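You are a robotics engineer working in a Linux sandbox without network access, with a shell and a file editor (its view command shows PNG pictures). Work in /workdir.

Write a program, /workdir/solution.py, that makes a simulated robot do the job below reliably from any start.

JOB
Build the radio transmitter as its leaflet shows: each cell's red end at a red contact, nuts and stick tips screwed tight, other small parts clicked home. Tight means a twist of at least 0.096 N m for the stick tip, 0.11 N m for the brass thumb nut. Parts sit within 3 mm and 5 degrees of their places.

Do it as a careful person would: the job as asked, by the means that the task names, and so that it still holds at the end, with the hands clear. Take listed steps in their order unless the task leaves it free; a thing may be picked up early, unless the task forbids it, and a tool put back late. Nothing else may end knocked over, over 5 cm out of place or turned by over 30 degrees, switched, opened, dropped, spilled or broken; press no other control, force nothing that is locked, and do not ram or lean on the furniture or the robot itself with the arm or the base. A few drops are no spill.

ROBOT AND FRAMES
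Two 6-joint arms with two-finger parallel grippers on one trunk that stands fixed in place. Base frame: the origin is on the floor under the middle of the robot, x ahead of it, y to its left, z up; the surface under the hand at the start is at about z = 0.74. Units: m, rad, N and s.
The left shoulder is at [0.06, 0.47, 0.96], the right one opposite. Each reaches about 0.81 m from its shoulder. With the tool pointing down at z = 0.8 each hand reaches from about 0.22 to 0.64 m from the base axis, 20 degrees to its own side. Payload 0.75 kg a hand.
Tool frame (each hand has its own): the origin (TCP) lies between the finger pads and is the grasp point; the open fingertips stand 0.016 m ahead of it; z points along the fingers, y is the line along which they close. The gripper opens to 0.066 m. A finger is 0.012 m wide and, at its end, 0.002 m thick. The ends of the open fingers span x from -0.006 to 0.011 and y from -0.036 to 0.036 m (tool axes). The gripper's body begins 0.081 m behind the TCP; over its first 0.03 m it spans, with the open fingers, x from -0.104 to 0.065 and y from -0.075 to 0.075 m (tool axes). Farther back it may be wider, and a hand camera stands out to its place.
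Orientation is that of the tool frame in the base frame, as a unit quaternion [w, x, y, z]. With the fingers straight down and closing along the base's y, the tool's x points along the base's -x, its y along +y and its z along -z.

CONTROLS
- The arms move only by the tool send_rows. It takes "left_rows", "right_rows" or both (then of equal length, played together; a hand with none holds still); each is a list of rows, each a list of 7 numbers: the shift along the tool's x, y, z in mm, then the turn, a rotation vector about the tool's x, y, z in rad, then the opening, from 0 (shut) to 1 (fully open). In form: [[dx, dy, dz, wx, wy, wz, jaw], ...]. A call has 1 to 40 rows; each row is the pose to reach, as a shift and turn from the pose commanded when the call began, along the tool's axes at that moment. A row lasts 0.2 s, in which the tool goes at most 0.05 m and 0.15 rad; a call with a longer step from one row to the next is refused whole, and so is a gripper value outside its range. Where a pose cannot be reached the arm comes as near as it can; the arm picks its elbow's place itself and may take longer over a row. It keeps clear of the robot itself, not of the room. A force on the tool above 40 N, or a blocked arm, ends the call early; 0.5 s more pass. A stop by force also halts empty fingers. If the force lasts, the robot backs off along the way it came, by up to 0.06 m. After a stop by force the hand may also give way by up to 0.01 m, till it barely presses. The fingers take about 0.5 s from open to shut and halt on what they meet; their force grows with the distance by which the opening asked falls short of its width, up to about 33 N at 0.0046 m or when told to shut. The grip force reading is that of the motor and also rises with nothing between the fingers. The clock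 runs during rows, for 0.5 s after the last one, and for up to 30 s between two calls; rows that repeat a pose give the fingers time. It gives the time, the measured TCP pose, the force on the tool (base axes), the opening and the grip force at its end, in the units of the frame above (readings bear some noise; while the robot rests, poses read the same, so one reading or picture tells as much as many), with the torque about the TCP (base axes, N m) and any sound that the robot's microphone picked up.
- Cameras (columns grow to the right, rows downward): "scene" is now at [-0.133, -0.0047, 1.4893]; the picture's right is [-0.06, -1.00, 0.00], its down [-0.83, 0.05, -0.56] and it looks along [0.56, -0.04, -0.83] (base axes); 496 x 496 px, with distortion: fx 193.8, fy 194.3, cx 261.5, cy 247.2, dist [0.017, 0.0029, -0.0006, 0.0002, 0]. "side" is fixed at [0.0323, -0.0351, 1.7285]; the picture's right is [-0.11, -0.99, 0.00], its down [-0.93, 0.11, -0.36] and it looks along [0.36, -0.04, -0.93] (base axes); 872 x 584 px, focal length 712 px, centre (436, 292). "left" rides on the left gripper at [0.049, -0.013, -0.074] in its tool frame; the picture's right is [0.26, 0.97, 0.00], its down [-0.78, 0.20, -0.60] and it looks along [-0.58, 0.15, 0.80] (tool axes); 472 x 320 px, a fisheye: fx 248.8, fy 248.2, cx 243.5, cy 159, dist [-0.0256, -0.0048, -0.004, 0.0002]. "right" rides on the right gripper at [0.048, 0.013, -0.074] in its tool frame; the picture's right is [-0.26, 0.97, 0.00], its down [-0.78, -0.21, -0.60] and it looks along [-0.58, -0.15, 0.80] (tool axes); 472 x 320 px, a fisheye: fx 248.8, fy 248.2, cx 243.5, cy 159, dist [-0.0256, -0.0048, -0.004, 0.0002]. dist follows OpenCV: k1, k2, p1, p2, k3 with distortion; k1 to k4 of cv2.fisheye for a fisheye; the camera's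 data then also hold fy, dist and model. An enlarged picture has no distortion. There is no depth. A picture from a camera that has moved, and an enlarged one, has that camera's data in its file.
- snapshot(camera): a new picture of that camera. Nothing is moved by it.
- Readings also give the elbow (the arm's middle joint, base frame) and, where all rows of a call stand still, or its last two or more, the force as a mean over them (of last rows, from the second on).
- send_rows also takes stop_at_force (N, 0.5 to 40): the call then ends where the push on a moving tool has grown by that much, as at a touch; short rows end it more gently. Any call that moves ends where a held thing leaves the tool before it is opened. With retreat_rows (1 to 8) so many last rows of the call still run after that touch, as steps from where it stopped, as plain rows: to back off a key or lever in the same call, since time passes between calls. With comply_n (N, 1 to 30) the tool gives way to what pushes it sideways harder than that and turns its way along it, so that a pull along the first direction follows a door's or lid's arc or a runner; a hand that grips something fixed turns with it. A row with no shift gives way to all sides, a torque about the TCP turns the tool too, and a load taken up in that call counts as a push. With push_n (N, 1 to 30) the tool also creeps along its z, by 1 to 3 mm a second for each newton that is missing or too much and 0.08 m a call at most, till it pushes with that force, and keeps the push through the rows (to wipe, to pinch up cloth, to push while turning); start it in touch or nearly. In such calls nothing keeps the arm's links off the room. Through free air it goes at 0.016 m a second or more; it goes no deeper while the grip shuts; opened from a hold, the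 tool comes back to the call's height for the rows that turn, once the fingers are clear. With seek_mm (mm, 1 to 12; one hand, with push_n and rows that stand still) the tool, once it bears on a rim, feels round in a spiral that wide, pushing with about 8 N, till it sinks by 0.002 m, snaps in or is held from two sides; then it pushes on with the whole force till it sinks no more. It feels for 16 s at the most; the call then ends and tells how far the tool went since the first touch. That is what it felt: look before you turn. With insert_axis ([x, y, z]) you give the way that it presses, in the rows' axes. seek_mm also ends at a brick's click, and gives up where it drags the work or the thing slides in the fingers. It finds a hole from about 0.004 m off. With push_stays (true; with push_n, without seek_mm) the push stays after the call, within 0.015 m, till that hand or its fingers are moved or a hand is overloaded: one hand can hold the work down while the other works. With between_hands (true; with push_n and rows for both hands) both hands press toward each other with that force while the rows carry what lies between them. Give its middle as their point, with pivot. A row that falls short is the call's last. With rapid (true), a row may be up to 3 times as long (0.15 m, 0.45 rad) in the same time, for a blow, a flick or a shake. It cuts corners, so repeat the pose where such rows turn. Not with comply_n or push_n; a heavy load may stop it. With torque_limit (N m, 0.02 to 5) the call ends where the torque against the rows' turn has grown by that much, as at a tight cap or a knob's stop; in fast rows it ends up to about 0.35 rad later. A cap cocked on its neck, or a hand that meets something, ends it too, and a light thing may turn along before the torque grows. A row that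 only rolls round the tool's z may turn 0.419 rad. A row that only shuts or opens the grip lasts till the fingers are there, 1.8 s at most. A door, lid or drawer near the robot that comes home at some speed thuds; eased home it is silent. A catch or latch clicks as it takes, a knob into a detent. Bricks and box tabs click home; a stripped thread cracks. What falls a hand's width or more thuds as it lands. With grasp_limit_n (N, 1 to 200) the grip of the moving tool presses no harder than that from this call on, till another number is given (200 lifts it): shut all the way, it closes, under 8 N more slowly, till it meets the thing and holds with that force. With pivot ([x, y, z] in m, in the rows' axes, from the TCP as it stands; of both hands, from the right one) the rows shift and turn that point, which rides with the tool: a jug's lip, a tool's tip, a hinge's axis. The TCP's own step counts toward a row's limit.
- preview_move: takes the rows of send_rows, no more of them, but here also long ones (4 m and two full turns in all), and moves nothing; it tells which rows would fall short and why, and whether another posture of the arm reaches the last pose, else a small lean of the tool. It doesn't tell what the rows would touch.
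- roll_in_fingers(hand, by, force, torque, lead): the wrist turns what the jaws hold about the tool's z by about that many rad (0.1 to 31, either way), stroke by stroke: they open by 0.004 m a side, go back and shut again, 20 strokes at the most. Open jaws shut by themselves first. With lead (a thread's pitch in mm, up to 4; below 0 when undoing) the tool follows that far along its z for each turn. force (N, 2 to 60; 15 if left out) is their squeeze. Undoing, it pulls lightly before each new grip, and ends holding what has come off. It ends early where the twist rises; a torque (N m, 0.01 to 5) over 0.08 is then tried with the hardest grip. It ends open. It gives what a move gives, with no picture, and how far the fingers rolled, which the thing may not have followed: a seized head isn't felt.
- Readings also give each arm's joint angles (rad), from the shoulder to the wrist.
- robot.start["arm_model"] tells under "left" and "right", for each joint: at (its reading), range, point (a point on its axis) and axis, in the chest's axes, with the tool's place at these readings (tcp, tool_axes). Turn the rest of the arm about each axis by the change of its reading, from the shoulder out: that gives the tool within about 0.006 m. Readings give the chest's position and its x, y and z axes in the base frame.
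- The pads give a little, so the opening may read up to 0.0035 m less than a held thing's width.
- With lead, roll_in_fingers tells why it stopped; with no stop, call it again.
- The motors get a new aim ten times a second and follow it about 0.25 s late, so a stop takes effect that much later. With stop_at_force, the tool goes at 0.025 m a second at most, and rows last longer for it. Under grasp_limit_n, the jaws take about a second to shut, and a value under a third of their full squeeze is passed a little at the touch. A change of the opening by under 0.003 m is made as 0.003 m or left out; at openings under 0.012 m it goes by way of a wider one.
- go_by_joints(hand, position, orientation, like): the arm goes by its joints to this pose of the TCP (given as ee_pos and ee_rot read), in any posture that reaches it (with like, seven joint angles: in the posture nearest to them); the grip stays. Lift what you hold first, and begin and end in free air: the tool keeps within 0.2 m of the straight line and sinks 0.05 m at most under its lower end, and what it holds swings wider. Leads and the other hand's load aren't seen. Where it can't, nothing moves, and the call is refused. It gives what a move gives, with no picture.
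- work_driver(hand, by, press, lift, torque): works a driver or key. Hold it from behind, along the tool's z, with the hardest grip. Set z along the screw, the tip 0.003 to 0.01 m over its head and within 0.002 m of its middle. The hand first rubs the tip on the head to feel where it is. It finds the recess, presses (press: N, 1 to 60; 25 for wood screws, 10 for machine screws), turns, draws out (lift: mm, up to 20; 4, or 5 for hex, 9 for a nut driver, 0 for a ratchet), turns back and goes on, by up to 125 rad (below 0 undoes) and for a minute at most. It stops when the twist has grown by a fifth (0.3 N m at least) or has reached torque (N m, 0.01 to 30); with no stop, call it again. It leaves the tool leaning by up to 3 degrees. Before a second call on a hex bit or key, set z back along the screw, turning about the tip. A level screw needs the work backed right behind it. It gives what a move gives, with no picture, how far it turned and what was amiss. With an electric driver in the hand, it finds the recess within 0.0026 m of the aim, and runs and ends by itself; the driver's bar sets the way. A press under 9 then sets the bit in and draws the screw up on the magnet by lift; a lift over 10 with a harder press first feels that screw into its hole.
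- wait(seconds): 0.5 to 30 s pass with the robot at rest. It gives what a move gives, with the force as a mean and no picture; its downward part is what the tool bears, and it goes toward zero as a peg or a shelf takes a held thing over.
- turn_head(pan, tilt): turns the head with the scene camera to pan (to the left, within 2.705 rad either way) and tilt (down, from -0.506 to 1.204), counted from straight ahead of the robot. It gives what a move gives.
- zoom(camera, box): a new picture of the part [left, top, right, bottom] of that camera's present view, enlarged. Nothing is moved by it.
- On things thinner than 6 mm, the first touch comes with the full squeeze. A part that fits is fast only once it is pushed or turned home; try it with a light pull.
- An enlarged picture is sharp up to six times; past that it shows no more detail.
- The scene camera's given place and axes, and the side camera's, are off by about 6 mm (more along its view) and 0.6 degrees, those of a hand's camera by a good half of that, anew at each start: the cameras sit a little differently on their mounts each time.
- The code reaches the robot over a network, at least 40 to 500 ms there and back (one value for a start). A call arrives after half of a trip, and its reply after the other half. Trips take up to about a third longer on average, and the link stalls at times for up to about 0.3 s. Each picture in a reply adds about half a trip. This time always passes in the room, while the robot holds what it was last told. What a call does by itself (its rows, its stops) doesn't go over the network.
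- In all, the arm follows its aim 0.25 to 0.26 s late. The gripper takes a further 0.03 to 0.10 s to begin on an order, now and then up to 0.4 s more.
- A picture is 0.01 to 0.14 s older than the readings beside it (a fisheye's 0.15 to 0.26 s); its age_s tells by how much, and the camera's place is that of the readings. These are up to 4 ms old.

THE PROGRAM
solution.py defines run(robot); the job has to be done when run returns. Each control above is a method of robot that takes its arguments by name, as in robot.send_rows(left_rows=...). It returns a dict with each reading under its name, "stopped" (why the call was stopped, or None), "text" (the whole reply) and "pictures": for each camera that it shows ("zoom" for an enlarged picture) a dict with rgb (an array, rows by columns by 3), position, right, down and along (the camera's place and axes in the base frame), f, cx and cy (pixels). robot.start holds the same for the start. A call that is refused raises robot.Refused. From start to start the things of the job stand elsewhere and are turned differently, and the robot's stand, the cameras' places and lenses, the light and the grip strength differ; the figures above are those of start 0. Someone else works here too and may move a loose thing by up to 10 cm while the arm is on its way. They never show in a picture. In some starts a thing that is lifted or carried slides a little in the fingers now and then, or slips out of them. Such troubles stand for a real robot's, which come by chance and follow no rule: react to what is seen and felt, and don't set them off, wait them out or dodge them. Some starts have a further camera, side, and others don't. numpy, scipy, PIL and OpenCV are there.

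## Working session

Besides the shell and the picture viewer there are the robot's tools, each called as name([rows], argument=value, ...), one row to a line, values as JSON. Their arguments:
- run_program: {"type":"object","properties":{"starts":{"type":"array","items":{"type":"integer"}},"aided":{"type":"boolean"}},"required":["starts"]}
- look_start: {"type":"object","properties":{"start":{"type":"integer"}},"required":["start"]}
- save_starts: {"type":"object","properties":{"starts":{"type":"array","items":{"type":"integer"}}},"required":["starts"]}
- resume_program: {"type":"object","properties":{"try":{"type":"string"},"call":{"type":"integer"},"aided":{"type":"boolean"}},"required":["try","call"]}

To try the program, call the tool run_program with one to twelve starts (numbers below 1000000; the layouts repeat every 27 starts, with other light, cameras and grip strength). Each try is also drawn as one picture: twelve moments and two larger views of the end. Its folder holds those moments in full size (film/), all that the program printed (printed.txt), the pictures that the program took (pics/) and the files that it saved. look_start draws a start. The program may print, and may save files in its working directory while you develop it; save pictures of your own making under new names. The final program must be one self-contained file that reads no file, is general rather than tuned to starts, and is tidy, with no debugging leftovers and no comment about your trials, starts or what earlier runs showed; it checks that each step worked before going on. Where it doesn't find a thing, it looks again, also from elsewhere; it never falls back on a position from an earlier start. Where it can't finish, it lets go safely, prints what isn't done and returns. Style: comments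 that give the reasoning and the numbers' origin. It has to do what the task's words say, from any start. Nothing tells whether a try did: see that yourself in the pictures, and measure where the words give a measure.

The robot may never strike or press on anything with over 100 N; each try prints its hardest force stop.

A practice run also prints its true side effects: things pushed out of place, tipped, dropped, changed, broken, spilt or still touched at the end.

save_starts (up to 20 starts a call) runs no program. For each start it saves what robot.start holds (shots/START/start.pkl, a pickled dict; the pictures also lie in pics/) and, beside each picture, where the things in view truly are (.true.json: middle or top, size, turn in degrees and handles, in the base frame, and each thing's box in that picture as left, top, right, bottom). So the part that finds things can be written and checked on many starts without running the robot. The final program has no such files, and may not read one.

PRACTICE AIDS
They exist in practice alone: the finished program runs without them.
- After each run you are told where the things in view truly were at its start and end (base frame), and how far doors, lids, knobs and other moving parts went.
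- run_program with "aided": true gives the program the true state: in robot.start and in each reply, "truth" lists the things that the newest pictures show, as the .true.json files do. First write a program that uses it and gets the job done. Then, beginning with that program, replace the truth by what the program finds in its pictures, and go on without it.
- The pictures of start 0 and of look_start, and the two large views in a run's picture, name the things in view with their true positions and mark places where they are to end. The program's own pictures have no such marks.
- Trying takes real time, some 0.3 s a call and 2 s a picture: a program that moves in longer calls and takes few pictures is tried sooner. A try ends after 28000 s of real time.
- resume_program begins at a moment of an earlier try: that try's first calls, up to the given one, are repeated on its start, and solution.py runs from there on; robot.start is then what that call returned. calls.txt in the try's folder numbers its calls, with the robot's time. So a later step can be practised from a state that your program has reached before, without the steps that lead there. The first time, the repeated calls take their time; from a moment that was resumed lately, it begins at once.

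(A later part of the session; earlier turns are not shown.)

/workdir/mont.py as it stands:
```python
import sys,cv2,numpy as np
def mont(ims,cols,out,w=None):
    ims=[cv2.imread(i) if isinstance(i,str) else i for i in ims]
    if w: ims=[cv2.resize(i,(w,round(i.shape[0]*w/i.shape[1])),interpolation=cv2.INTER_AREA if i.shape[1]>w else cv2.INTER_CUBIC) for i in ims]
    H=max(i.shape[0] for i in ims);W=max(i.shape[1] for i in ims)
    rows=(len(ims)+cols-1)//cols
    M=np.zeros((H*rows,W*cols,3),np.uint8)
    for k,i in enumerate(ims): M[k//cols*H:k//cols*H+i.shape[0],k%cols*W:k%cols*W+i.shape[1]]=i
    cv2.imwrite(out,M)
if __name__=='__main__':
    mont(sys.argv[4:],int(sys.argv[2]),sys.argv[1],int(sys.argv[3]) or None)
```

View /tmp/m.png

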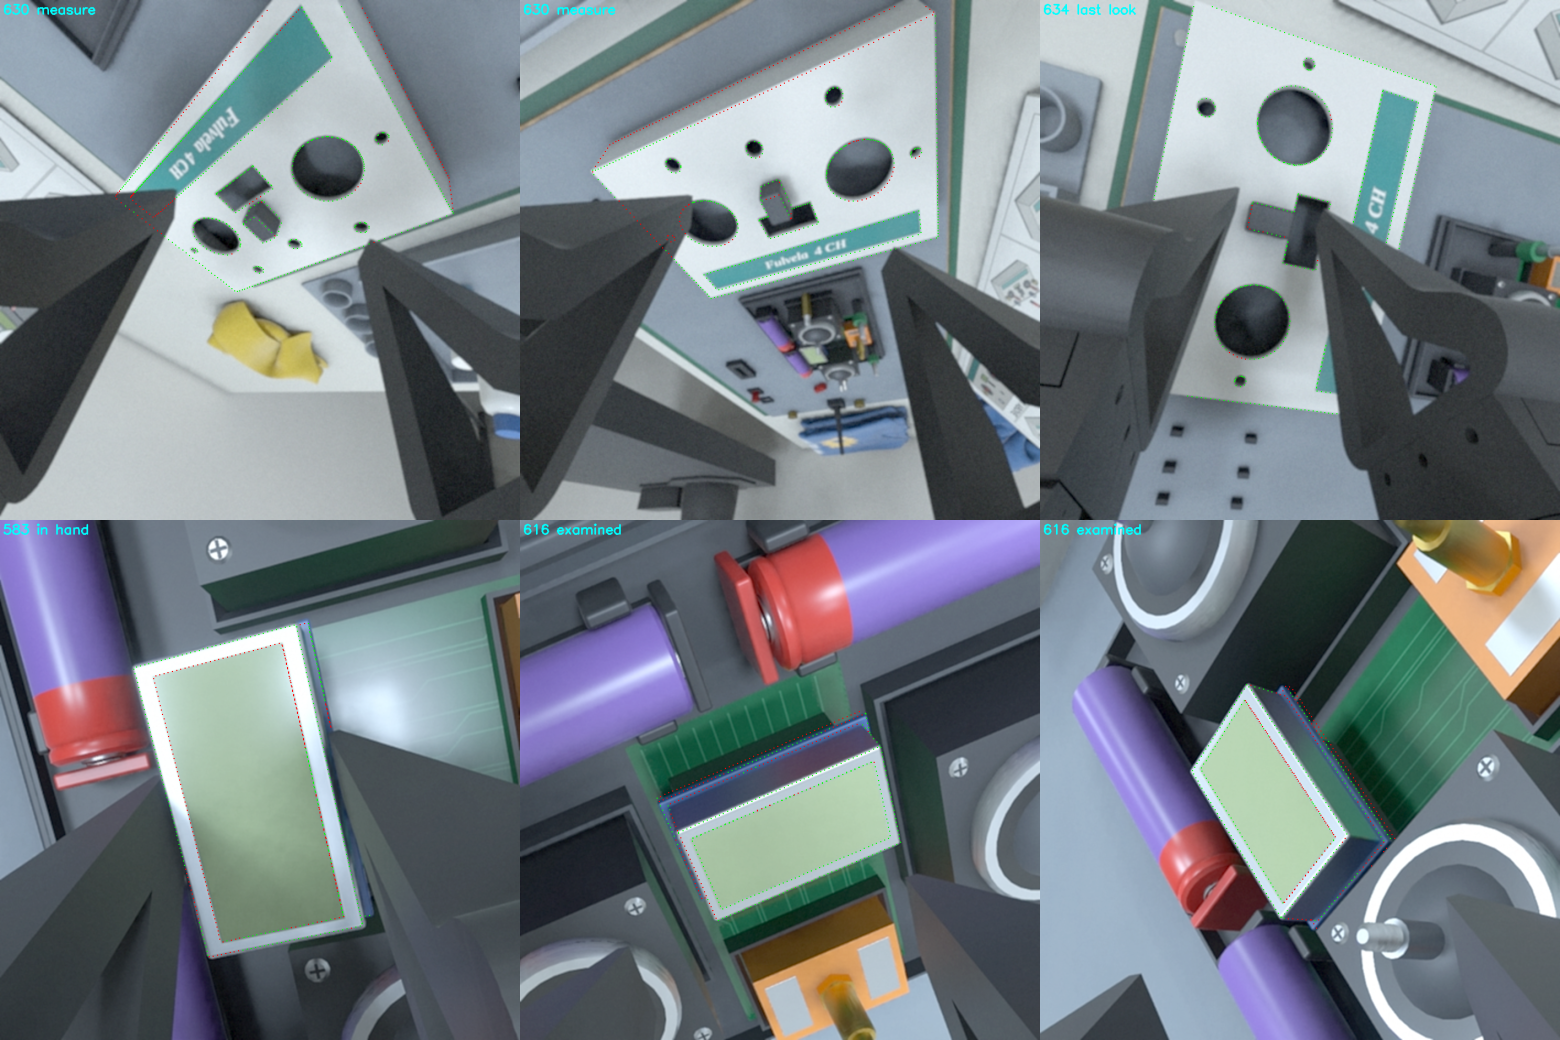

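```bash
cd /workdir && wc -l src/*.py && cat solution.py && cat dev/core2.py && grep "== state" runs/034_start1/trace.txt
```

```text
    15 src/00_head.py
   176 src/10_geometry.py
   124 src/15_kit.py
   273 src/20_vision.py
   259 src/25_finding.py
    69 src/30_kinematics.py
   321 src/40_hand.py
   257 src/50_planning.py
   271 src/60_bench.py
   256 src/70_skills.py
    75 src/80_job.py
  2096 total
exec(open('/workdir/dev/core2.py').read())
@dev(Job,resume=('031_start1',279))
def run(B):
    for kind in LEAFLET[:5]:
        while B.missing(kind): B.fit_one(kind)
    B.fit_one(NUT); trace.mark('nut on')
    p=B.fitted.pop(); part=Part(NUT,B.case@p.T); B.loose.append(part)
    B.screw(part,min(NUT.seats,key=lambda s:abs(s[1,3]-p.T[1,3])),4)
    trace.mark('end')
import sys,glob,pickle,time,os; sys.path.insert(0,'/workdir/dev'); sys.path.insert(0,'/workdir')
import numpy as np
np.set_printoptions(precision=2,suppress=True,linewidth=200)
class Trace:
    def __init__(s): s.out=[]; s.quiet=(); s.file=sys.stdout; s.calls=lambda:0
    def __call__(s,*a):
        if a[0] in s.quiet: return
        print('%4d'%s.calls(),*[('%.2f'%x if isinstance(x,(float,np.floating)) else x) for x in a],file=s.file,flush=True)
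    def heard(s,r):
        for l in r['text'].split('\n'):
            if 'heard' in l or 'stopped' in l.lower() and 'stops so' not in l: s('   >>',l[:200])
    def keep(s,tag,**k):
        def conv(x):
            if isinstance(x,View): return dict(view=vdump(x))
            if isinstance(x,Shot): return dict(view=vdump(x.view))
            if isinstance(x,Kind): return dict(kind=x.name)
            if isinstance(x,Mesh):
                for n,m in named().items():
                    if m is x: return dict(mesh=n)
                return dict(pieces=[p.__dict__ for p in x.pieces])
            if isinstance(x,(list,tuple)): return [conv(y) for y in x]
            return x
        s.out.append(dict(tag=tag,call=s.calls(),**{a:conv(b) for a,b in k.items()}))
trace=Trace(); trace.quiet=('travel','stock','calib','from above')
for _f in sorted(glob.glob('/workdir/src/*.py')): exec(compile(open(_f).read(),_f,'exec'))
_s=open('/workdir/dev/core.py').read(); exec(_s[_s.index('def load(run)'):])
from mont import mont
KINDS={k.name:k for k in LEAFLET}
TRUTH={'lithium cell':CELL,'stick unit':STICK,'radio module':RADIO,'display module':DISPLAY,'transmitter cover':COVER,'brass thumb nut':NUT,'trim knob':KNOB,'stick tip':TIP,'transmitter aerial':AERIAL}
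def named(): return dict(board=BOARD,case=CASE,**{k.name:k.mesh for k in LEAFLET})
def unconv(x):
    if isinstance(x,dict) and len(x)==1:
        (k,v),=x.items()
        if k=='view': return vload(v)
        if k=='kind': return KINDS[v]
        if k=='mesh': return named()[v]
        if k=='pieces': return Mesh([Piece(p['low'],p['high'],*p['colours'],p['is_round']) for p in v])
    if isinstance(x,list): return [unconv(y) for y in x]
    return x
def kept(run,*tags):
    d=glob.glob(f'/workdir/runs/{run}*/log.pkl'); assert len(d)==1,d
    return [{k:unconv(v) for k,v in o.items()} for o in pickle.load(open(d[0],'rb'))['out'] if not tags or o['tag'] in tags]
def origin_of(start): return np.array([485,-20,748.])+[*{3:(100,0),21:(50,-50),24:(50,-50),26:(0,-50)}.get(start%27,(0,0)),0]
def this_start(): return int(os.getcwd().split('start')[-1].split('_')[0])
def dump_state(B):
    d={k:v for k,v in B.__dict__.items() if k not in('robot','hands','fitted','loose','overhead','hold')}
    d['hold']=B.hold and (B.hold.hand.side,B.hold.kind.name,B.hold.G,B.hold.width)
    d['hands']=[{**{a:b for a,b in h.__dict__.items() if a not in('robot','reply')},'model':dict(h.model.__dict__)} for h in B.hands]
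    for n in('fitted','loose'): d[n]=[{**p.__dict__,'kind':p.kind.name} for p in getattr(B,n)]
    return pickle.dumps(d)
def load_state(cls,robot,blob):
    d=pickle.loads(blob); B=cls.__new__(cls); B.__dict__.update(d); B.robot=robot; B.hands=[]
    for e in d['hands']:
        h=Hand.__new__(Hand); h.__dict__.update(e); h.robot=robot; h.model=Calibration.__new__(Calibration); h.model.__dict__.update(e['model']); B.hands.append(h)
    for n in('fitted','loose'): setattr(B,n,[Part(**{**p,'kind':KINDS[p['kind']]}) for p in d[n]])
    if d['hold']: B.hold=Hold(B.hands[d['hold'][0]=='right'],KINDS[d['hold'][1]],*d['hold'][2:])
    return B
def dev(cls,resume=None):
    """resume=(run,call)"""
    def deco(f):
        def run(robot):
            R=Spy(robot); c0=resume[1] if resume else 0; trace.calls=lambda:c0+len(R.log); states={}
            B=load_state(cls,R,pickle.load(open(glob.glob(f'/workdir/runs/{resume[0]}*/states.pkl')[0],'rb'))[c0]) if resume else cls(R)
            trace.file=open('trace.txt','w')
            def mark(txt=''): states[trace.calls()]=dump_state(B); trace('== state',txt)
            trace.mark=mark; t0=time.time()
            import cProfile,pstats; pr=cProfile.Profile(); pr.enable()
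            try: f(B)
            finally:
                pr.disable(); pstats.Stats(pr,stream=open('prof.txt','w')).sort_stats('cumtime').print_stats(45)
                pickle.dump(states,open('states.pkl','wb')); pickle.dump(dict(out=trace.out,log=R.log),open('log.pkl','wb')); print('calls',trace.calls(),'real %.0f s'%(time.time()-t0))
        return run
    return deco
def state(run,call=None):
    S=pickle.load(open(glob.glob(f'/workdir/runs/{run}*/states.pkl')[0],'rb')); return load_state(Job,None,S[call or max(S)])
 282 == state stick unit
 303 == state seat
 348 == state stick unit
 412 == state seat
 452 == state radio module
 510 == state seat
 556 == state display
 577 == state seat
 623 == state cover
```

```bash
cd /workdir && cat src/00_head.py src/10_geometry.py src/15_kit.py
```

```text
"""Builds the radio transmitter kit with two arms, in the order of its leaflet.

The head camera finds the board, the case and the loose parts. Each hand camera first measures, on
the case, where its own arm truly is, and then measures each part before and after it is gripped.
A planner picks the hand and the grip, and sets a part down in between where it has to be turned
over or handed across. Parts are seated by feel, and every step is checked in a picture.
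"""

import functools
import itertools
from dataclasses import dataclass

import cv2
import numpy as np
from scipy.spatial.transform import Rotation
# ----------------------------------------------------------------------------------------------
# Rigid motions. Poses are 4 x 4 matrices, lengths are in mm and angles in rad throughout.
# ----------------------------------------------------------------------------------------------

DEG = np.pi / 180
EX, EY, EZ = np.eye(3)


def unit(v):
    return np.asarray(v, float) / max(np.linalg.norm(v), 1e-12)


def rot(v):
    """Rotation matrix of a rotation vector."""
    return cv2.Rodrigues(np.asarray(v, float))[0]


def about_y(a):
    """The rotation matrix for an angle, or one for each of many."""
    c, s, R = np.cos(a), np.sin(a), np.zeros(np.shape(a) + (3, 3))
    R[..., 0, 0], R[..., 0, 2], R[..., 2, 0], R[..., 2, 2], R[..., 1, 1] = c, s, -s, c, 1
    return R


def about_z(a):
    c, s, R = np.cos(a), np.sin(a), np.zeros(np.shape(a) + (3, 3))
    R[..., 0, 0], R[..., 0, 1], R[..., 1, 0], R[..., 1, 1], R[..., 2, 2] = c, -s, s, c, 1
    return R


def rotvec(R):
    return Rotation.from_matrix(R).as_rotvec()


def angle_between(a, b):
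    return float(np.arccos(np.clip(unit(a) @ unit(b), -1, 1)))


def swing(a, b):
    """The smallest rotation that takes direction a to direction b."""
    axis = np.cross(a, b)
    if np.linalg.norm(axis) < 1e-9:
        axis = np.cross(a, EX if abs(unit(a)[0]) < 0.9 else EY)
    return rot(unit(axis) * angle_between(a, b))


def pose(p=(0, 0, 0), R=np.eye(3)):
    """A pose from a place and a rotation; many of either give many poses."""
    T = np.zeros(np.broadcast_shapes(np.shape(p)[:-1], R.shape[:-2]) + (4, 4))
    T[..., :3, :3], T[..., :3, 3], T[..., 3, 3] = R, p, 1
    return T


def inv(T):
    return pose(-T[:3, :3].T @ T[:3, 3], T[:3, :3].T)


def apply(T, points):
    return np.asarray(points, float) @ T[:3, :3].T + T[:3, 3]


def shifted(T, d):
    return pose(T[:3, 3] + d, T[:3, :3])


def about(pivot, R):
    """The motion that turns everything by R about a point."""
    return pose(pivot - R @ pivot, R)


def nudged(T, d):
    """T shifted by d[:3] and turned about its own origin by d[3:], both in the outer axes."""
    return pose(T[:3, 3] + d[:3], rot(d[3:]) @ T[:3, :3])


def gap(T, U):
    """The nudge that takes T to U."""
    return np.r_[U[:3, 3] - T[:3, 3], rotvec(U[:3, :3] @ T[:3, :3].T)]


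def ramp(x, low, high):
    return np.clip((x - low) / (high - low), 0, 1)


def skew(v):
    return np.array([[0, -v[2], v[1]], [v[2], 0, -v[0]], [-v[1], v[0], 0]])


def spread(mm, degrees, axes=None):
    """Covariance of a nudge with these standard deviations (one or three each) along the axes."""
    C = np.diag(np.r_[np.ones(3) * mm, np.ones(3) * degrees * DEG] ** 2)
    if axes is None:
        return C
    A = np.kron(np.eye(2), axes)
    return A @ C @ A.T


# ----------------------------------------------------------------------------------------------
# Shapes: a mesh is a list of convex pieces, which can be drawn and have edges to look for.
# ----------------------------------------------------------------------------------------------

# The kit's colours, as the cameras show them on a level face.
PAINTS = dict(table=(190, 195, 195), board=(112, 128, 148), wood=(140, 105, 60), mat=(55, 115, 95),
              black=(52, 54, 62), hole=(25, 26, 30), metal=(170, 175, 185), white=(235, 238, 240),
              green=(45, 125, 75), teal=(50, 145, 145), lime=(180, 215, 160), blue=(70, 118, 205),
              purple=(125, 85, 200), red=(190, 40, 40), orange=(250, 165, 95), gold=(205, 180, 70),
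              brass=(150, 120, 45), bore=(70, 60, 30))
PAINT = {name: number for number, name in enumerate(PAINTS)}


class Piece:
    """The convex solid between a lower and an upper ring of points (counter-clockwise from above).

    On a round piece the edges between the side faces count only where they form the outline.
    """

    def __init__(self, low, high, colour, top=None, bottom=None, is_round=False):
        self.low, self.high, self.is_round = np.array(low, float), np.array(high, float), is_round
        self.colours = colour, top or colour, bottom or colour

    def moved(self, T):
        return Piece(apply(T, self.low), apply(T, self.high), *self.colours, self.is_round)


def ring(points, z):
    return np.c_[points, np.full(len(points), z)]


def oblong(x, y, dx, dy, z):
    return ring(np.array([[-1, -1], [1, -1], [1, 1], [-1, 1]]) * [dx / 2, dy / 2] + [x, y], z)


def block(x, y, dx, dy, z0, z1, colour, top=None):
    return Piece(oblong(x, y, dx, dy, z0), oblong(x, y, dx, dy, z1), colour, top)


def rod(r, z0, z1, colour, at=(0, 0), r1=None, sides=24, top=None, bottom=None, phase=0.0):
    a = phase + np.arange(sides) * 2 * np.pi / sides
    circle = np.c_[np.cos(a), np.sin(a)]
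    return Piece(ring(circle * r + at, z0), ring(circle * (r if r1 is None else r1) + at, z1),
                 colour, top, bottom, sides > 8)


def fence(x, y, dx, dy, wall, z0, z1, colour):
    """Four walls round an opening of dx by dy."""
    return ([block(x + s * (dx + wall) / 2, y, wall, dy + 2 * wall, z0, z1, colour) for s in (-1, 1)]
            + [block(x, y + s * (dy + wall) / 2, dx, wall, z0, z1, colour) for s in (-1, 1)])


class Mesh:
    def __init__(self, pieces):
        self.pieces = pieces
        self.faces, colours, ends, sides, smooth = [], [], [], [], []
        for piece in pieces:
            low, high, n, k = piece.low, piece.high, len(piece.low), len(self.faces)
            self.faces += [high, low[::-1]]
            colours += [piece.colours[1], piece.colours[2]] + [piece.colours[0]] * n
            for i in range(n):
                j = (i + 1) % n
                self.faces.append(np.array([low[i], low[j], high[j], high[i]]))
                ends += [(high[i], high[j]), (low[i], low[j]), (low[j], high[j])]
                sides += [(k + 2 + i, k), (k + 2 + i, k + 1), (k + 2 + i, k + 2 + j)]
                smooth += [False, False, piece.is_round]
        self.paints, self.ends = np.array([PAINT[c] for c in colours]), np.array(ends)
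        self.colours = np.array([PAINTS[c] for c in colours], np.float32)
        self.sides, self.smooth = np.array(sides), np.array(smooth)
        self.normals = np.array([unit(np.cross(f[len(f) // 2] - f[0], f[3 * len(f) // 4] - f[len(f) // 4]))
                                 for f in self.faces])
        self.levels = np.array([n @ f.mean(0) for n, f in zip(self.normals, self.faces)])
        self.points = np.vstack(self.faces)
        self.first = np.cumsum([0] + [len(f) for f in self.faces])

    def contains(self, points):
        outside = points @ self.normals.T > self.levels
        starts = np.cumsum([0] + [len(piece.low) + 2 for piece in self.pieces[:-1]])
        return ~np.logical_or.reduceat(outside, starts, axis=1).all(1)
# ----------------------------------------------------------------------------------------------
# The kit. Sizes are measured in hand-camera pictures, to about 0.3 mm. The bench frame has its
# origin on the board's top under the case's middle, x towards the leaflet and y to the left.
# A part's own frame has its origin in the middle of its underside, z up as it is fitted.
# ----------------------------------------------------------------------------------------------

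TABLE = -8.0                                # the board is this thick
BOARD_X, BOARD_Y = (-200, 138), (-299, 299)
AERIAL_HOLDER = pose((-50, -255, 1))


def board_pieces():
    pieces = [block(-31.8, 0, 337.2, 597.6, TABLE + 1, 0, 'wood', top='board'),
              block(-35.5, 0, 369, 619.2, TABLE, TABLE + 1, 'mat')]
    pieces += fence(*AERIAL_HOLDER[:2, 3], 17, 17, 6, 0, 12, 'black')
    pieces += fence(-145, -60, 7.4, 31.4, 9.2, 0, 8.4, 'black')     # for the display
    for y in (-150, -195):                                          # for the stick tips
        pieces += fence(-165, y, 15, 15, 4, 0, 5, 'black')
    return pieces + [block(x + a * 11.9, 215 + b * 22.3, 3.8, 4.3, 0, 4.7, 'black')     # cradles for the cells
                     for x in (-170, -125) for a in (-1, 1) for b in (-1, 1)]


def case_pieces():
    pieces = [block(0, 0, 132, 190, 0, 5.5, 'black'), block(15, 0, 84, 46, 5.5, 5.6, 'green')]
    pieces += fence(0, 0, 120, 178.3, 2.1, 5.5, 11.4, 'black')      # the rim that centres the cover
    pieces += fence(42, 0, 25, 37, 2.1, 5.6, 11.5, 'black')         # the radio's socket
    pieces += fence(-12, 0, 8, 32, 1.6, 5.6, 23, 'black') + [block(-12, 0, 8, 32, 5.6, 16, 'hole')]     # the display's
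    for s in (1, -1):
        pieces += fence(6, s * 52, 47, 47, 2.2, 5.5, 11.5, 'black')                     # a stick unit's
        pot, stud, y = (51, s * 48), (6, s * 84), s * 41
        pieces += [rod(4.9, 5.5, 27.4, 'black', pot), rod(6.5, 27.4, 33.6, 'green', pot),
                   rod(2.9, 33.6, 50.4, 'metal', pot),
                   rod(4.35, 5.5, 37, 'brass', stud, sides=6, phase=np.pi / 6), rod(2.4, 37, 47.8, 'metal', stud)]
        # A cell's bay: its bed, a red contact at the -y end, a black one, and four clips.
        pieces += [block(-44, y, 13.9, 66.5, 5.5, 8.6, 'black'), block(-44, y - 34.6, 17.5, 2.65, 5.5, 21.4, 'red'),
                   block(-44, y + 34.6, 17.5, 2.65, 5.5, 21.4, 'black')]
        pieces += [block(-44 + a * 10.9, y + b * 25, 2, 7.5, 5.5, 17.9, 'black') for a in (1, -1) for b in (1, -1)]
    return pieces


def cover_pieces():
    """Holes are drawn as thin dark discs."""
    pieces = [block(0, 0, 132, 190, 0, 34, 'metal', top='white'), block(10, 0, 20, 12, 34, 50, 'black'),
              block(-47, 0, 21.7, 167, 34, 34.05, 'teal'), block(-12, 0, 18.3, 37.2, 34, 34.05, 'black'),
              rod(4.9, 34, 34.05, 'hole', (42, 0), sides=12)]
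    for s in (1, -1):
        pieces += [rod(19.8, 34, 34.05, 'black', (6, s * 52), sides=32), rod(3, 34, 34.05, 'black', (6, s * 84), sides=12),
                   rod(4.4, 34, 34.05, 'hole', (51, s * 48), sides=12)]
    return pieces


def finger_pieces(opening):
    """The fingers in the tool frame: wedges that thicken towards the gripper's body."""
    def section(s, x0, x1, inner, outer, z):
        return oblong((x0 + x1) / 2, s * (opening + inner + outer) / 2, x1 - x0, outer - inner, z)

    return [piece for s in (1, -1) for piece in (
        Piece(section(s, -17, 18, 2.5, 27, -36), section(s, -1.5, 9, 0, 2.2, 16), 'black'),
        Piece(section(s, -25, 22, 5, 42, -81), section(s, -17, 18, 2.5, 27, -36), 'black'))]


BOARD, CASE = Mesh(board_pieces()), Mesh(case_pieces())
# Room kept for what stands round the board: the leaflet, the tray and its bottles, the shirts.
SURROUNDINGS = Mesh([block(265, 60, 200, 440, TABLE, 300, 'table'), block(-40, 522, 380, 400, TABLE, 22, 'table'),
                     block(-40, 560, 380, 400, TABLE, 100, 'table'), block(-50, -535, 260, 400, TABLE, 35, 'table'),
                     block(220, -520, 280, 400, TABLE, 70, 'table')])
UPRIGHT, LYING, UPSIDE_DOWN = (0, 0), (0, 90), (0, 180)


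@dataclass(eq=False)
class Kind:
    name: str
    pieces: list
    colour: str         # what it is told by
    symmetry: int       # in how many turns about z it looks and fits the same; 0 if it is round
    pinches: list       # places for the pads: (point, axis along which they close, width, price)
    rests: list         # attitudes that it keeps on the board, in degrees about x and about y
    rights: float       # from so many degrees it falls back upright; half of its tipping angle
    seats: list         # its places in the case
    entry: float        # how far above its seat it may first touch
    clicks: bool = False
    twist: float = 0.0  # N m at which it counts as tight, if it is screwed on

    def __post_init__(self):
        self.mesh = Mesh(self.pieces)
        self.corners = np.unique(self.mesh.points.round(1), axis=0)
        self.middle = (self.corners.min(0) + self.corners.max(0)) / 2
        self.radius = np.linalg.norm(self.corners - self.middle, axis=1).max()


def pair(x, y, z, R=np.eye(3)):
    return [pose((x, y, z), R), pose((x, -y, z), R)]


CELL = Kind('cell', [rod(9, 0, 52, 'purple', bottom='metal'), rod(9, 52, 64.6, 'red', top='metal')], 'purple', 0,
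            [((0, 0, 32.3), EY, 18, 0)], [LYING], 0,
            [shifted(T, 32.3 * EY) for T in pair(-44, 41, 17.6, rot(90 * DEG * EX))], 12.8, True)    # red end towards -y
STICK = Kind('stick unit', [block(0, 0, 46, 46, 0, 29.5, 'black'), rod(18.3, 29.5, 34.5, 'metal', top='white', sides=32),
                            rod(15.5, 34.5, 34.6, 'black', sides=32), rod(2.8, 34.5, 49.5, 'black', sides=12),
                            rod(2.2, 49.5, 57, 'metal', sides=12)], 'black', 4,
             [((0, 0, 21), EY, 46, 0)], [UPRIGHT, LYING], 25, pair(6, 52, 5.5), 6)
RADIO = Kind('radio module', [Piece(oblong(0, 0, 21, 33, 0), oblong(0, 0, 24, 36, 1.5), 'orange'),
                              block(0, 0, 24, 36, 1.5, 16, 'orange'), rod(3.8, 16, 35, 'gold', sides=12),
                              rod(2.4, 35, 43, 'gold', sides=12)], 'orange', 2,
             [((0, 0, 11), EY, 36, 0), ((0, 0, 11), EX, 24, 0)]
             + [((0, 0, 25), about_z(a * DEG) @ EY, 7.6, 0.2) for a in (0, 45, 90, 135)],
             [UPRIGHT, LYING, (90, 0)], 22, [pose((42, 0, 5.5))], 6, True)
DISPLAY = Kind('display', [block(0, 0, 6, 30, 0, 7, 'black'), block(0, 0, 24, 42, 7, 8.6, 'blue'),
                           block(0, 0, 21.4, 39.4, 8.6, 19, 'metal'),
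                           block(0, 0, 17, 36, 19, 19.05, 'lime')], 'lime', 2,
               [((0, 0, 16), EX, 21.4, 0), ((0, 0, 16), EY, 39.4, 0)], [UPRIGHT, LYING, UPSIDE_DOWN], 0,
               [pose((-12, 0, 16))], 7, True)
COVER = Kind('cover', cover_pieces(), 'teal', 1, [((10, 0, 44), EX, 20, 0), ((10, 0, 44), EY, 12, 0.3)], [UPRIGHT], 0,
             [pose((0, 0, 5.5))], 14)
NUT = Kind('thumb nut', [rod(6.4, 0, 3, 'gold'), rod(9.9, 3, 13, 'gold'), rod(2.8, 13, 13.05, 'bore', sides=12),
                         rod(3.8, -0.05, 0, 'bore', sides=12)], 'gold', 0,
           [((0, 0, 8.5), EY, 19.7, 0)], [UPRIGHT, LYING, UPSIDE_DOWN], 20, pair(6, 84, 39.5), 8.3, twist=0.11)
KNOB = Kind('trim knob', [rod(8.85, 0, 14.6, 'blue'), rod(6.4, 14.6, 15, 'metal'), rod(3, -0.05, 0, 'hole', sides=12)], 'blue', 0,
            [((0, 0, 8.5), EY, 18, 0)], [UPRIGHT, LYING, UPSIDE_DOWN], 25, pair(51, 48, 40.5), 10, True)
TIP = Kind('stick tip', [rod(6.3, 0, 8, 'red'), rod(6.6, 8, 20, 'red'), rod(2.8, -0.05, 0, 'hole', sides=12)], 'red', 0,
           [((0, 0, 13), EY, 13.2, 0)], [UPRIGHT, LYING, UPSIDE_DOWN], 15, pair(6, 52, 55), 7.5, twist=0.096)
AERIAL = Kind('aerial', [rod(6.4, 0, 26, 'black'), rod(6.4, 26, 34, 'black', r1=4.5), rod(4.5, 34, 91, 'black', r1=3.8)],
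              'black', 0, [((0, 0, 20), EY, 12.8, 0), ((0, 0, 45), EY, 8.8, 0.8)], [LYING], 0, [pose((42, 0, 40.5))], 8, True)
LEAFLET = CELL, STICK, RADIO, DISPLAY, COVER, NUT, KNOB, TIP, AERIAL        # in the order of its steps
```

```bash
cd /workdir && cat src/30_kinematics.py src/40_hand.py
```

```text
# ----------------------------------------------------------------------------------------------
# The arm's geometry (robot.start["arm_model"], turned back to all joints at zero), in the frame
# of its shoulder: a turret, two pitch joints, then roll, pitch and roll about one wrist point.
# ----------------------------------------------------------------------------------------------

SHOULDERS = {'left': np.array([60.0, 470, 960]), 'right': np.array([60.0, -470, 960])}
JOINT_SIGNS = {'left': np.array([-1, 1, 1, -1, 1, -1]), 'right': np.ones(6)}
UPPER_ARM, FOREARM, HAND = np.array([59.6, 0, 300]), 300.0, 199.8
UPPER_LENGTH, UPPER_LEAN = np.linalg.norm(UPPER_ARM), np.arctan2(UPPER_ARM[0], UPPER_ARM[2])
JOINT_LOW = np.array([-3.054, -1.815, 0.035, -3.054, -1.833, -3.054])
JOINT_HIGH = np.array([3.054, 1.222, 3.107, 3.054, 2.199, 3.054])


def linkage(q):
    """The tool's pose, and a point on each joint's axis and its direction."""
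    turret = about_z(q[0])
    upper = turret @ about_y(q[1])
    fore = upper @ about_y(q[2])
    rolled = fore @ about_z(q[3])
    tool = rolled @ about_y(q[4]) @ about_z(q[5])
    elbow = upper @ UPPER_ARM
    wrist = elbow + FOREARM * fore[:, 2]
    points = np.array([np.zeros(3), np.zeros(3), elbow, wrist, wrist, wrist])
    axes = np.array([EZ, turret[:, 1], turret[:, 1], fore[:, 2], rolled[:, 1], tool[:, 2]])
    return pose(wrist + HAND * tool[:, 2], tool), points, axes


def forward(q):
    """The tool's pose for one set of joint angles or many."""
    turret, shoulder, elbow, roll, pitch, spin = np.moveaxis(q, -1, 0)
    fore = about_z(turret) @ about_y(shoulder + elbow)
    tool = fore @ about_z(roll) @ about_y(pitch) @ about_z(spin)
    return pose(about_z(turret) @ about_y(shoulder) @ UPPER_ARM + FOREARM * fore[..., 2] + HAND * tool[..., 2], tool)


def clear_of_trunk(q):
    """Whether the robot lets its hand be there: balls on the hand against the trunk's upper front edge.

    The edge and the balls' sizes are fitted to what preview_move refuses, and hold 8 mm to spare.
    """
    balls = np.array([[0, 36, 0, 16], [0, -36, 0, 16], [0, 55, -50, 16], [0, -55, -50, 16], [0, 60, -96, 25], [0, -60, -96, 25],
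                      [49, 0, -74, 11], [49, 0, -110, 13], [-80, 0, -100, 9], [-50, 0, -140, 53], [0, 0, -200, 45]])
    T = forward(q)
    beyond = (T[..., [0, 2], :3] @ balls[:, :3].T + T[..., [0, 2], 3:] - [[120], [-112]]).clip(0)
    return (np.linalg.norm(beyond, axis=-2) > balls[:, 3]).all(-1)


def jacobian(q):
    """The nudge of the tool per radian of each joint (columns)."""
    T, points, axes = linkage(q)
    return np.vstack([np.cross(axes, T[:3, 3] - points).T, axes.T])


def wrist_of(T):
    return T[..., :3, 3] - HAND * T[..., :3, 2]


def inverse(T):
    """Joint angles (elbow up, wrist bent down) for one tool pose or many; the arm is straight if it is too far."""
    x, y, z = np.moveaxis(wrist_of(T), -1, 0)
    bend = np.arccos(np.clip((x * x + y * y + z * z - UPPER_LENGTH ** 2 - FOREARM ** 2)
                             / (2 * UPPER_LENGTH * FOREARM), -1, 1))
    turret = np.arctan2(y, x)
    shoulder = (np.arctan2(np.hypot(x, y), z) - UPPER_LEAN
                - np.arctan2(FOREARM * np.sin(bend), UPPER_LENGTH + FOREARM * np.cos(bend)))
    elbow = bend + UPPER_LEAN
    R = about_y(-shoulder - elbow) @ about_z(-turret) @ T[..., :3, :3]
    return np.stack([turret, shoulder, elbow, np.arctan2(R[..., 1, 2], R[..., 0, 2]),
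                     np.arccos(np.clip(R[..., 2, 2], -1, 1)), np.arctan2(R[..., 2, 1], -R[..., 2, 0])], -1)
# ----------------------------------------------------------------------------------------------
# One arm with its gripper and camera. All poses here are true poses in the bench frame.
# ----------------------------------------------------------------------------------------------

# The hand cameras' nominal places in the tool frame, from the robot's description.
MOUNTS = {side: pose([48.64, s * 12.88, -74.1],
                     np.c_[[-s * 0.2561, 0.9666, 0], [-0.7756, -s * 0.2056, -0.5967], [-0.5769, -s * 0.1527, 0.8024]])
          for side, s in (('left', -1), ('right', 1))}
JAW_OPEN = 66.0
PAD = np.array([3.5, 0, 9])                         # middle of the fingers' ends, in the tool frame
STIFFNESS = np.array([65, 270, 230, 45, 130, 9.0])    # N m / rad, measured with the hand held fast


class Trouble(Exception):
    """Something did not go as it should; the step is begun again with a fresh look."""


def orthonormal(R):
    u, _, v = np.linalg.svd(R)
    return u @ v


def camera_pose(picture):
    return pose(1000 * np.array(picture['position']),
                orthonormal(np.c_[picture['right'], picture['down'], picture['along']]))


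def view_of(picture, T):
    # The pictures count pixels from the corner of the first one, numpy from its middle.
    return View(picture['rgb'], picture['f'], picture['cx'] - 0.5, picture['cy'] - 0.5, T)


def weight_torques(q):
    """Rough torque (N m) of the arm's own weight on each joint; only its trend with posture matters."""
    T, points, axes = linkage(q)
    masses = ((1.2, points[2] / 2, 1), (1.0, (points[2] + points[4]) / 2, 2), (0.5, points[4], 3),
              (0.9, T[:3, 3] - 110 * T[:3, 2], 5))
    moments = np.array([sum(m * (c - points[j]) for m, c, last in masses if last >= j) for j in range(6)])
    return -9.81e-3 * (moments[:, 1] * axes[:, 0] - moments[:, 0] * axes[:, 1])


def sag_and_friction(q):
    """How far weight pulls each joint past its aim, and how far friction can hold it back (rad).

    The shares are fitted to free moves; the shoulder's friction grows with its load.
    """
    give = weight_torques(q) / STIFFNESS
    return (give * [0, 0.48, 0.27, 0.4, 0.7, 0],
            np.array([0.0028, 0.001 + 0.3 * abs(give[1]), 0.007, 0.0025, 0.0035, 0.0025]))


def lag(q, way):
    """Where the joints rest, counted from their aim, after moving in these directions."""
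    sag, friction = sag_and_friction(q)
    return sag - way * friction


class Calibration:
    """Where an arm and its camera truly are for given joint readings, learnt from its own pictures.

    The unknowns x: an offset for each joint (0-5), how far shoulder, elbow and wrist bend under the
    arm's weight (6-8), a nudge of the shoulder (9-14) and one of the camera on its mount (15-20).
    """

    def __init__(self, side, shoulder):
        self.shoulder, self.nominal_mount = shoulder, MOUNTS[side]
        self.doubt = np.r_[np.array([2, 1.5, 1.5, 3, 3, 3]) * DEG, np.array([0.1, 0.2, 0.3]) * DEG,
                           [12, 12, 4], np.array([0.1, 0.1, 0.7]) * DEG, [4, 4, 4], np.full(3, 0.4 * DEG)]
        self.x, self.cov = np.zeros(21), np.diag(self.doubt ** 2)
        self.sightings = []

    @property
    def base(self):
        return nudged(self.shoulder, self.x[9:15])

    @property
    def mount(self):
        return nudged(self.nominal_mount, self.x[15:21])

    def bends(self, q):
        """The joints' true angles minus their readings, per unit of x[:9]."""
        return np.c_[np.eye(6), np.diag(weight_torques(q))[:, [1, 2, 4]]]

    def tool(self, q):
        return self.base @ forward(q + self.bends(q) @ self.x[:9])

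    def joints(self, T):
        """The readings at which the tool is truly at T."""
        q = inverse(inv(self.base) @ T)
        return q - self.bends(q) @ self.x[:9]

    def camera(self, q, bends):
        """The camera's pose and its nudge per unit of each unknown."""
        base = self.base
        T, points, axes = linkage(q + bends @ self.x[:9])
        T, points, axes = base @ T, apply(base, points), axes @ base[:3, :3].T
        eye = T @ self.mount
        rate = np.zeros((6, 21))
        rate[:, :9] = np.vstack([np.cross(axes, eye[:3, 3] - points).T, axes.T]) @ bends
        rate[:, 9:15] = np.eye(6)
        rate[:3, 12:15] = -skew(eye[:3, 3] - base[:3, 3])
        rate[:, 15:] = np.kron(np.eye(2), T[:3, :3])
        return eye, rate

    def camera_doubt(self, q):
        rate = self.camera(q, self.bends(q))[1]
        return rate @ self.cov @ rate.T + spread(0.6, 0.15)

    def learn(self, q, eye, cov):
        """Take in a measured camera pose."""
        # The readings themselves scatter by about 0.35 mm and 0.06 degrees.
        self.sightings.append((q, self.bends(q), eye, np.linalg.inv(cov + spread(0.35, 0.06))))
        for _ in range(4):
            information = np.diag(self.doubt ** -2.0)
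            pull = -information @ self.x
            for joints, bends, seen, weight in self.sightings:
                expected, rate = self.camera(joints, bends)
                miss = gap(expected, seen)
                weight = weight / (1 + miss @ weight @ miss / 30)
                information += rate.T @ weight @ rate
                pull += rate.T @ weight @ miss
            self.cov = np.linalg.inv(information)
            self.x = self.x + self.cov @ pull


class Hand:
    def __init__(self, robot, side):
        self.robot, self.side = robot, side
        self.lens = robot.start['pictures'][side]
        self.model = Calibration(side, pose(SHOULDERS[side]))
        self.clicked = False                # whether a click was heard since this was last cleared
        self.read(robot.start)
        self.aim = self.q.copy()            # the joint angles last commanded, as far as known
        self.astray = True                  # whether the aim is only guessed, as after a stop
        self.opening = self.width
        self.way = np.zeros(6)              # each joint's last direction, 0 where it is not known

    # ---- readings ----

    def read(self, reply):
        side = self.side
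        coarse = np.delete(reply[side + '_joint angles'], 2) * JOINT_SIGNS[side]
        w, x, y, z = reply[side + '_ee_rot']
        told = pose(1000 * np.array(reply[side + '_ee_pos']) - SHOULDERS[side],
                    Rotation.from_quat([x, y, z, w]).as_matrix())
        # Joint and tool readings are rounded differently; together they are finer than either.
        weight = np.r_[np.full(3, 1 / 0.2), np.full(3, 1 / 0.0008)]
        self.q = coarse + np.linalg.lstsq(np.vstack([jacobian(coarse) * weight[:, None], np.eye(6) / 0.0006]),
                                          np.r_[gap(forward(coarse), told) * weight, np.zeros(6)], rcond=None)[0]
        self.width = 1000 * reply[side + '_gripper_width']
        self.force = np.array(reply.get(side + '_mean force', reply[side + '_contact_force']))
        self.torque = np.array(reply[side + '_ft_torque'])
        self.clicked = self.clicked or any(sound in reply['text'] for sound in ('snap', 'click'))
        self.reply = reply
        trace.heard(reply)

    def call(self, name, **arguments):
        reply = getattr(self.robot, name)(**arguments)
        self.read(reply)
        return reply

    @property
    def T(self):
        return self.model.tool(self.q)

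    # ---- moving ----

    def play(self, aims, openings=None, **options):
        """Send one row for each of these joint aims."""
        openings = [self.opening] * len(aims) if openings is None else openings
        reply = None
        while aims:
            rows, origin = [], inv(forward(self.aim))
            for q, opening in zip(aims[:40], openings):
                M = origin @ forward(q)
                turn = rotvec(M[:3, :3])
                if rows and np.linalg.norm(turn) > 2.0:
                    break
                rows.append([float(v) for v in (*M[:3, 3], *turn, np.clip(opening / JAW_OPEN, 0, 1))])
            reply = self.call('send_rows', **{self.side + '_rows': rows}, **options)
            self.aim, self.opening = aims[len(rows) - 1], openings[len(rows) - 1]
            aims, openings = aims[len(rows):], openings[len(rows):]
            if reply['stopped'] or 'out of reach' in reply['text']:
                self.aim, self.astray = self.q - lag(self.q, 0), True
                raise Trouble(f'the {self.side} arm was stopped: {reply["stopped"] or "out of reach"}')
        return reply

    def line(self, T, pace=1.0):
        """Joint angles along the straight line from here to T, 40 mm and 0.12 rad apart at full pace."""
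        start = self.T
        g = gap(start, T)
        n = int(max(np.linalg.norm(g[:3]) / 40, np.linalg.norm(g[3:]) / 0.12) / pace) + 1
        return [self.model.joints(nudged(start, g * k / n)) for k in range(1, n + 1)]

    def follow(self, path, load=None, hold=1, **options):
        """Lead the joints along a path, aiming past each point by what sag and friction will take.

        load is a force (N, bench axes) that the fingertips are to exert on top of that.
        """
        aims, before, last, way = [], self.q, self.q, self.way
        for q in path:
            way, last = np.clip((q - last) / 0.002, -1, 1), q
            aims.append(q - lag(q, way) + (0 if load is None else self.strain(q, load)))
        rows = []
        for aim in aims:
            rows += self.steps_to(aim, rows[-1] if rows else None)
        reply = self.play(rows + rows[-1:] * hold, **options)
        self.way = np.sign(way) * (np.abs(self.q - before) > 0.01)
        return reply

    def move(self, T, pace=1.0, **options):
        return self.follow(self.line(T, pace), **options)

    def inch(self, T, point, sink=0.0, **options):
        """One fine step that brings a point of the tool over where it lies at pose T, and sink mm lower.

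        Turret and wrist take the sideways error. The shoulder's friction is worth a centimetre, so it
        is never asked to turn back, and the elbow hardly moves the tool outwards when the arm is long.
        """
        here = self.T
        miss = np.r_[0.8 * (apply(T, point) - apply(here, point))[:2], -sink, 0, 0, 0]
        rate = jacobian(self.q)
        rate[:3] -= skew(here[:3, :3] @ point) @ rate[3:]
        weight = np.r_[4, 4, 2, np.full(3, 1 / 0.03)]
        rate, ease = rate * weight[:, None], np.array([0.05, 0.05 if sink else 0.001, 0.004, 0.004, 0.02, 0.004])
        step = np.linalg.solve(rate.T @ rate + np.diag(ease ** -2), rate.T @ (miss * weight))
        aim = self.aim + step
        # The turret stays put till its aim is about 0.003 rad ahead, on either side.
        if abs(step[0]) < 0.0006:
            aim[0] = self.aim[0]
        elif np.sign(step[0]) * (self.aim[0] - self.q[0]) < 0.002:
            aim[0] = self.q[0] + step[0] + 0.002 * np.sign(step[0])
        return self.play(self.steps_to(aim, pace=0.25) + [aim], **options)

    def settle(self, T, point, height, tolerance):
        """Come down till a point of the tool is height mm over its place at T, and within tolerance sideways."""
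        self.move(shifted(T, (height + 7) * EZ), 0.3)
        for step in range(16):
            miss = apply(self.T, point) - apply(T, point) - height * EZ
            # Every step lets the arm creep down a little, so there is no use in going on for long.
            if miss[2] < 1 and (np.hypot(*miss[:2]) < tolerance or step > 8 or miss[2] < -1) or self.bears:
                break
            self.inch(T, point, min(miss[2] - 0.5, 2.5) if miss[2] >= 1 else 0)
        trace('settled', step, miss, self.force[2])
        return miss

    @property
    def bears(self):
        """Whether the tool rests on something; friction alone shows as up to 2.5 N on the way down."""
        return self.force[2] > 4

    def strain(self, q, force):
        """How far the aim must lie beyond the joints for the pads to exert a force."""
        arm = forward(q)[:3, :3] @ PAD
        return jacobian(q).T @ np.r_[force, np.cross(arm, force)] / 1000 / STIFFNESS

    def relax(self):
        """Aim at where the joints are, so that the hand neither presses nor springs when it lets go."""
        aim = self.q - lag(self.q, 0)
        self.way = np.zeros(6)
        return self.play(self.steps_to(aim, pace=0.3) + [aim])

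    def steps_to(self, aim, start=None, pace=1.0):
        """Joint aims along the straight line to aim, each within a row's limits (50 mm, 0.15 rad)."""
        start = self.aim if start is None else start
        n = 1
        while True:
            aims = [start + (aim - start) * k / n for k in range(n + 1)]
            poses = [forward(q) for q in aims]
            gaps = np.array([gap(a, b) for a, b in zip(poses, poses[1:])])
            need = max(np.linalg.norm(gaps[:, :3], axis=1).max() / 40, np.linalg.norm(gaps[:, 3:], axis=1).max() / 0.13,
                       np.abs(aim - start).max() / n / 0.15) / pace
            if need <= 1:
                return aims[1:]
            n = max(n + 1, int(n * need))

    def jump(self, q):
        """Go to a posture by the joints; this also makes the commanded pose known again."""
        goal = forward(q)
        x, y, z, w = Rotation.from_matrix(goal[:3, :3]).as_quat()
        self.call('go_by_joints', hand=self.side, position=[float(v) for v in (goal[:3, 3] + SHOULDERS[self.side]) / 1000],
                  orientation=[float(v) for v in (w, x, y, z)],
                  like=[float(v) for v in np.insert(q * JOINT_SIGNS[self.side], 2, 0)])
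        self.aim, self.way, self.astray = q, np.zeros(6), False

    def rest(self, rows=1):
        return self.play([self.aim] * rows)

    def set_jaws(self, opening, rows=2, **options):
        return self.play([self.aim] * rows, [opening] * rows, **options)

    # ---- looking ----

    def look(self, point, span):
        """An enlarged picture about span mm wide around a point; the camera is placed as the model has it."""
        lens = self.lens
        ray = apply(inv(self.T @ self.model.mount), point)
        off_axis = np.arctan2(np.hypot(*ray[:2]), ray[2])
        radius = off_axis * (1 + sum(k * off_axis ** (2 * i + 2) for i, k in enumerate(lens['dist'])))
        middle = np.array([lens['cx'], lens['cy']]) + lens['f'] * radius * unit(ray[:2])
        size = np.array(lens['rgb'].shape[1::-1])
        half = np.clip(lens['f'] * np.arctan(span / 2 / np.linalg.norm(ray)), size[0] / 12, size[1] / 2)
        middle = np.clip(middle, half, size - half)
        picture = self.robot.zoom(camera=self.side,
                                  box=[float(v) for v in (*(middle - half), *(middle + half))])['pictures']['zoom']
        # The joints creep a little after a move, which the picture's own reading tells.
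        told = shifted(camera_pose(picture), -SHOULDERS[self.side]) @ inv(MOUNTS[self.side])
        weight = np.r_[np.full(3, 1 / 0.3), np.full(3, 1 / 0.0008)]
        self.q = self.q + np.linalg.lstsq(np.vstack([jacobian(self.q) * weight[:, None], np.eye(6) / 0.001]),
                                          np.r_[gap(forward(self.q), told) * weight, np.zeros(6)], rcond=None)[0]
        return view_of(picture, self.T @ self.model.mount)


def place_camera(view, mesh, cov, backdrop=None, seek=True):
    """Correct the view's camera pose (with covariance cov) by fixed things; gives the fit and the new covariance."""
    # Moving the camera one way is moving the things the other way, about the bench's origin.
    carry = np.eye(6)
    carry[:3, 3:] = skew(view.T[:3, 3])
    fit = align([view], mesh, np.eye(4), carry @ cov @ carry.T, [backdrop], seek=seek)
    back = np.linalg.inv(carry)
    return Fit(inv(fit.T) @ view.T, back @ fit.cov @ back.T, fit.match, fit.count)
```

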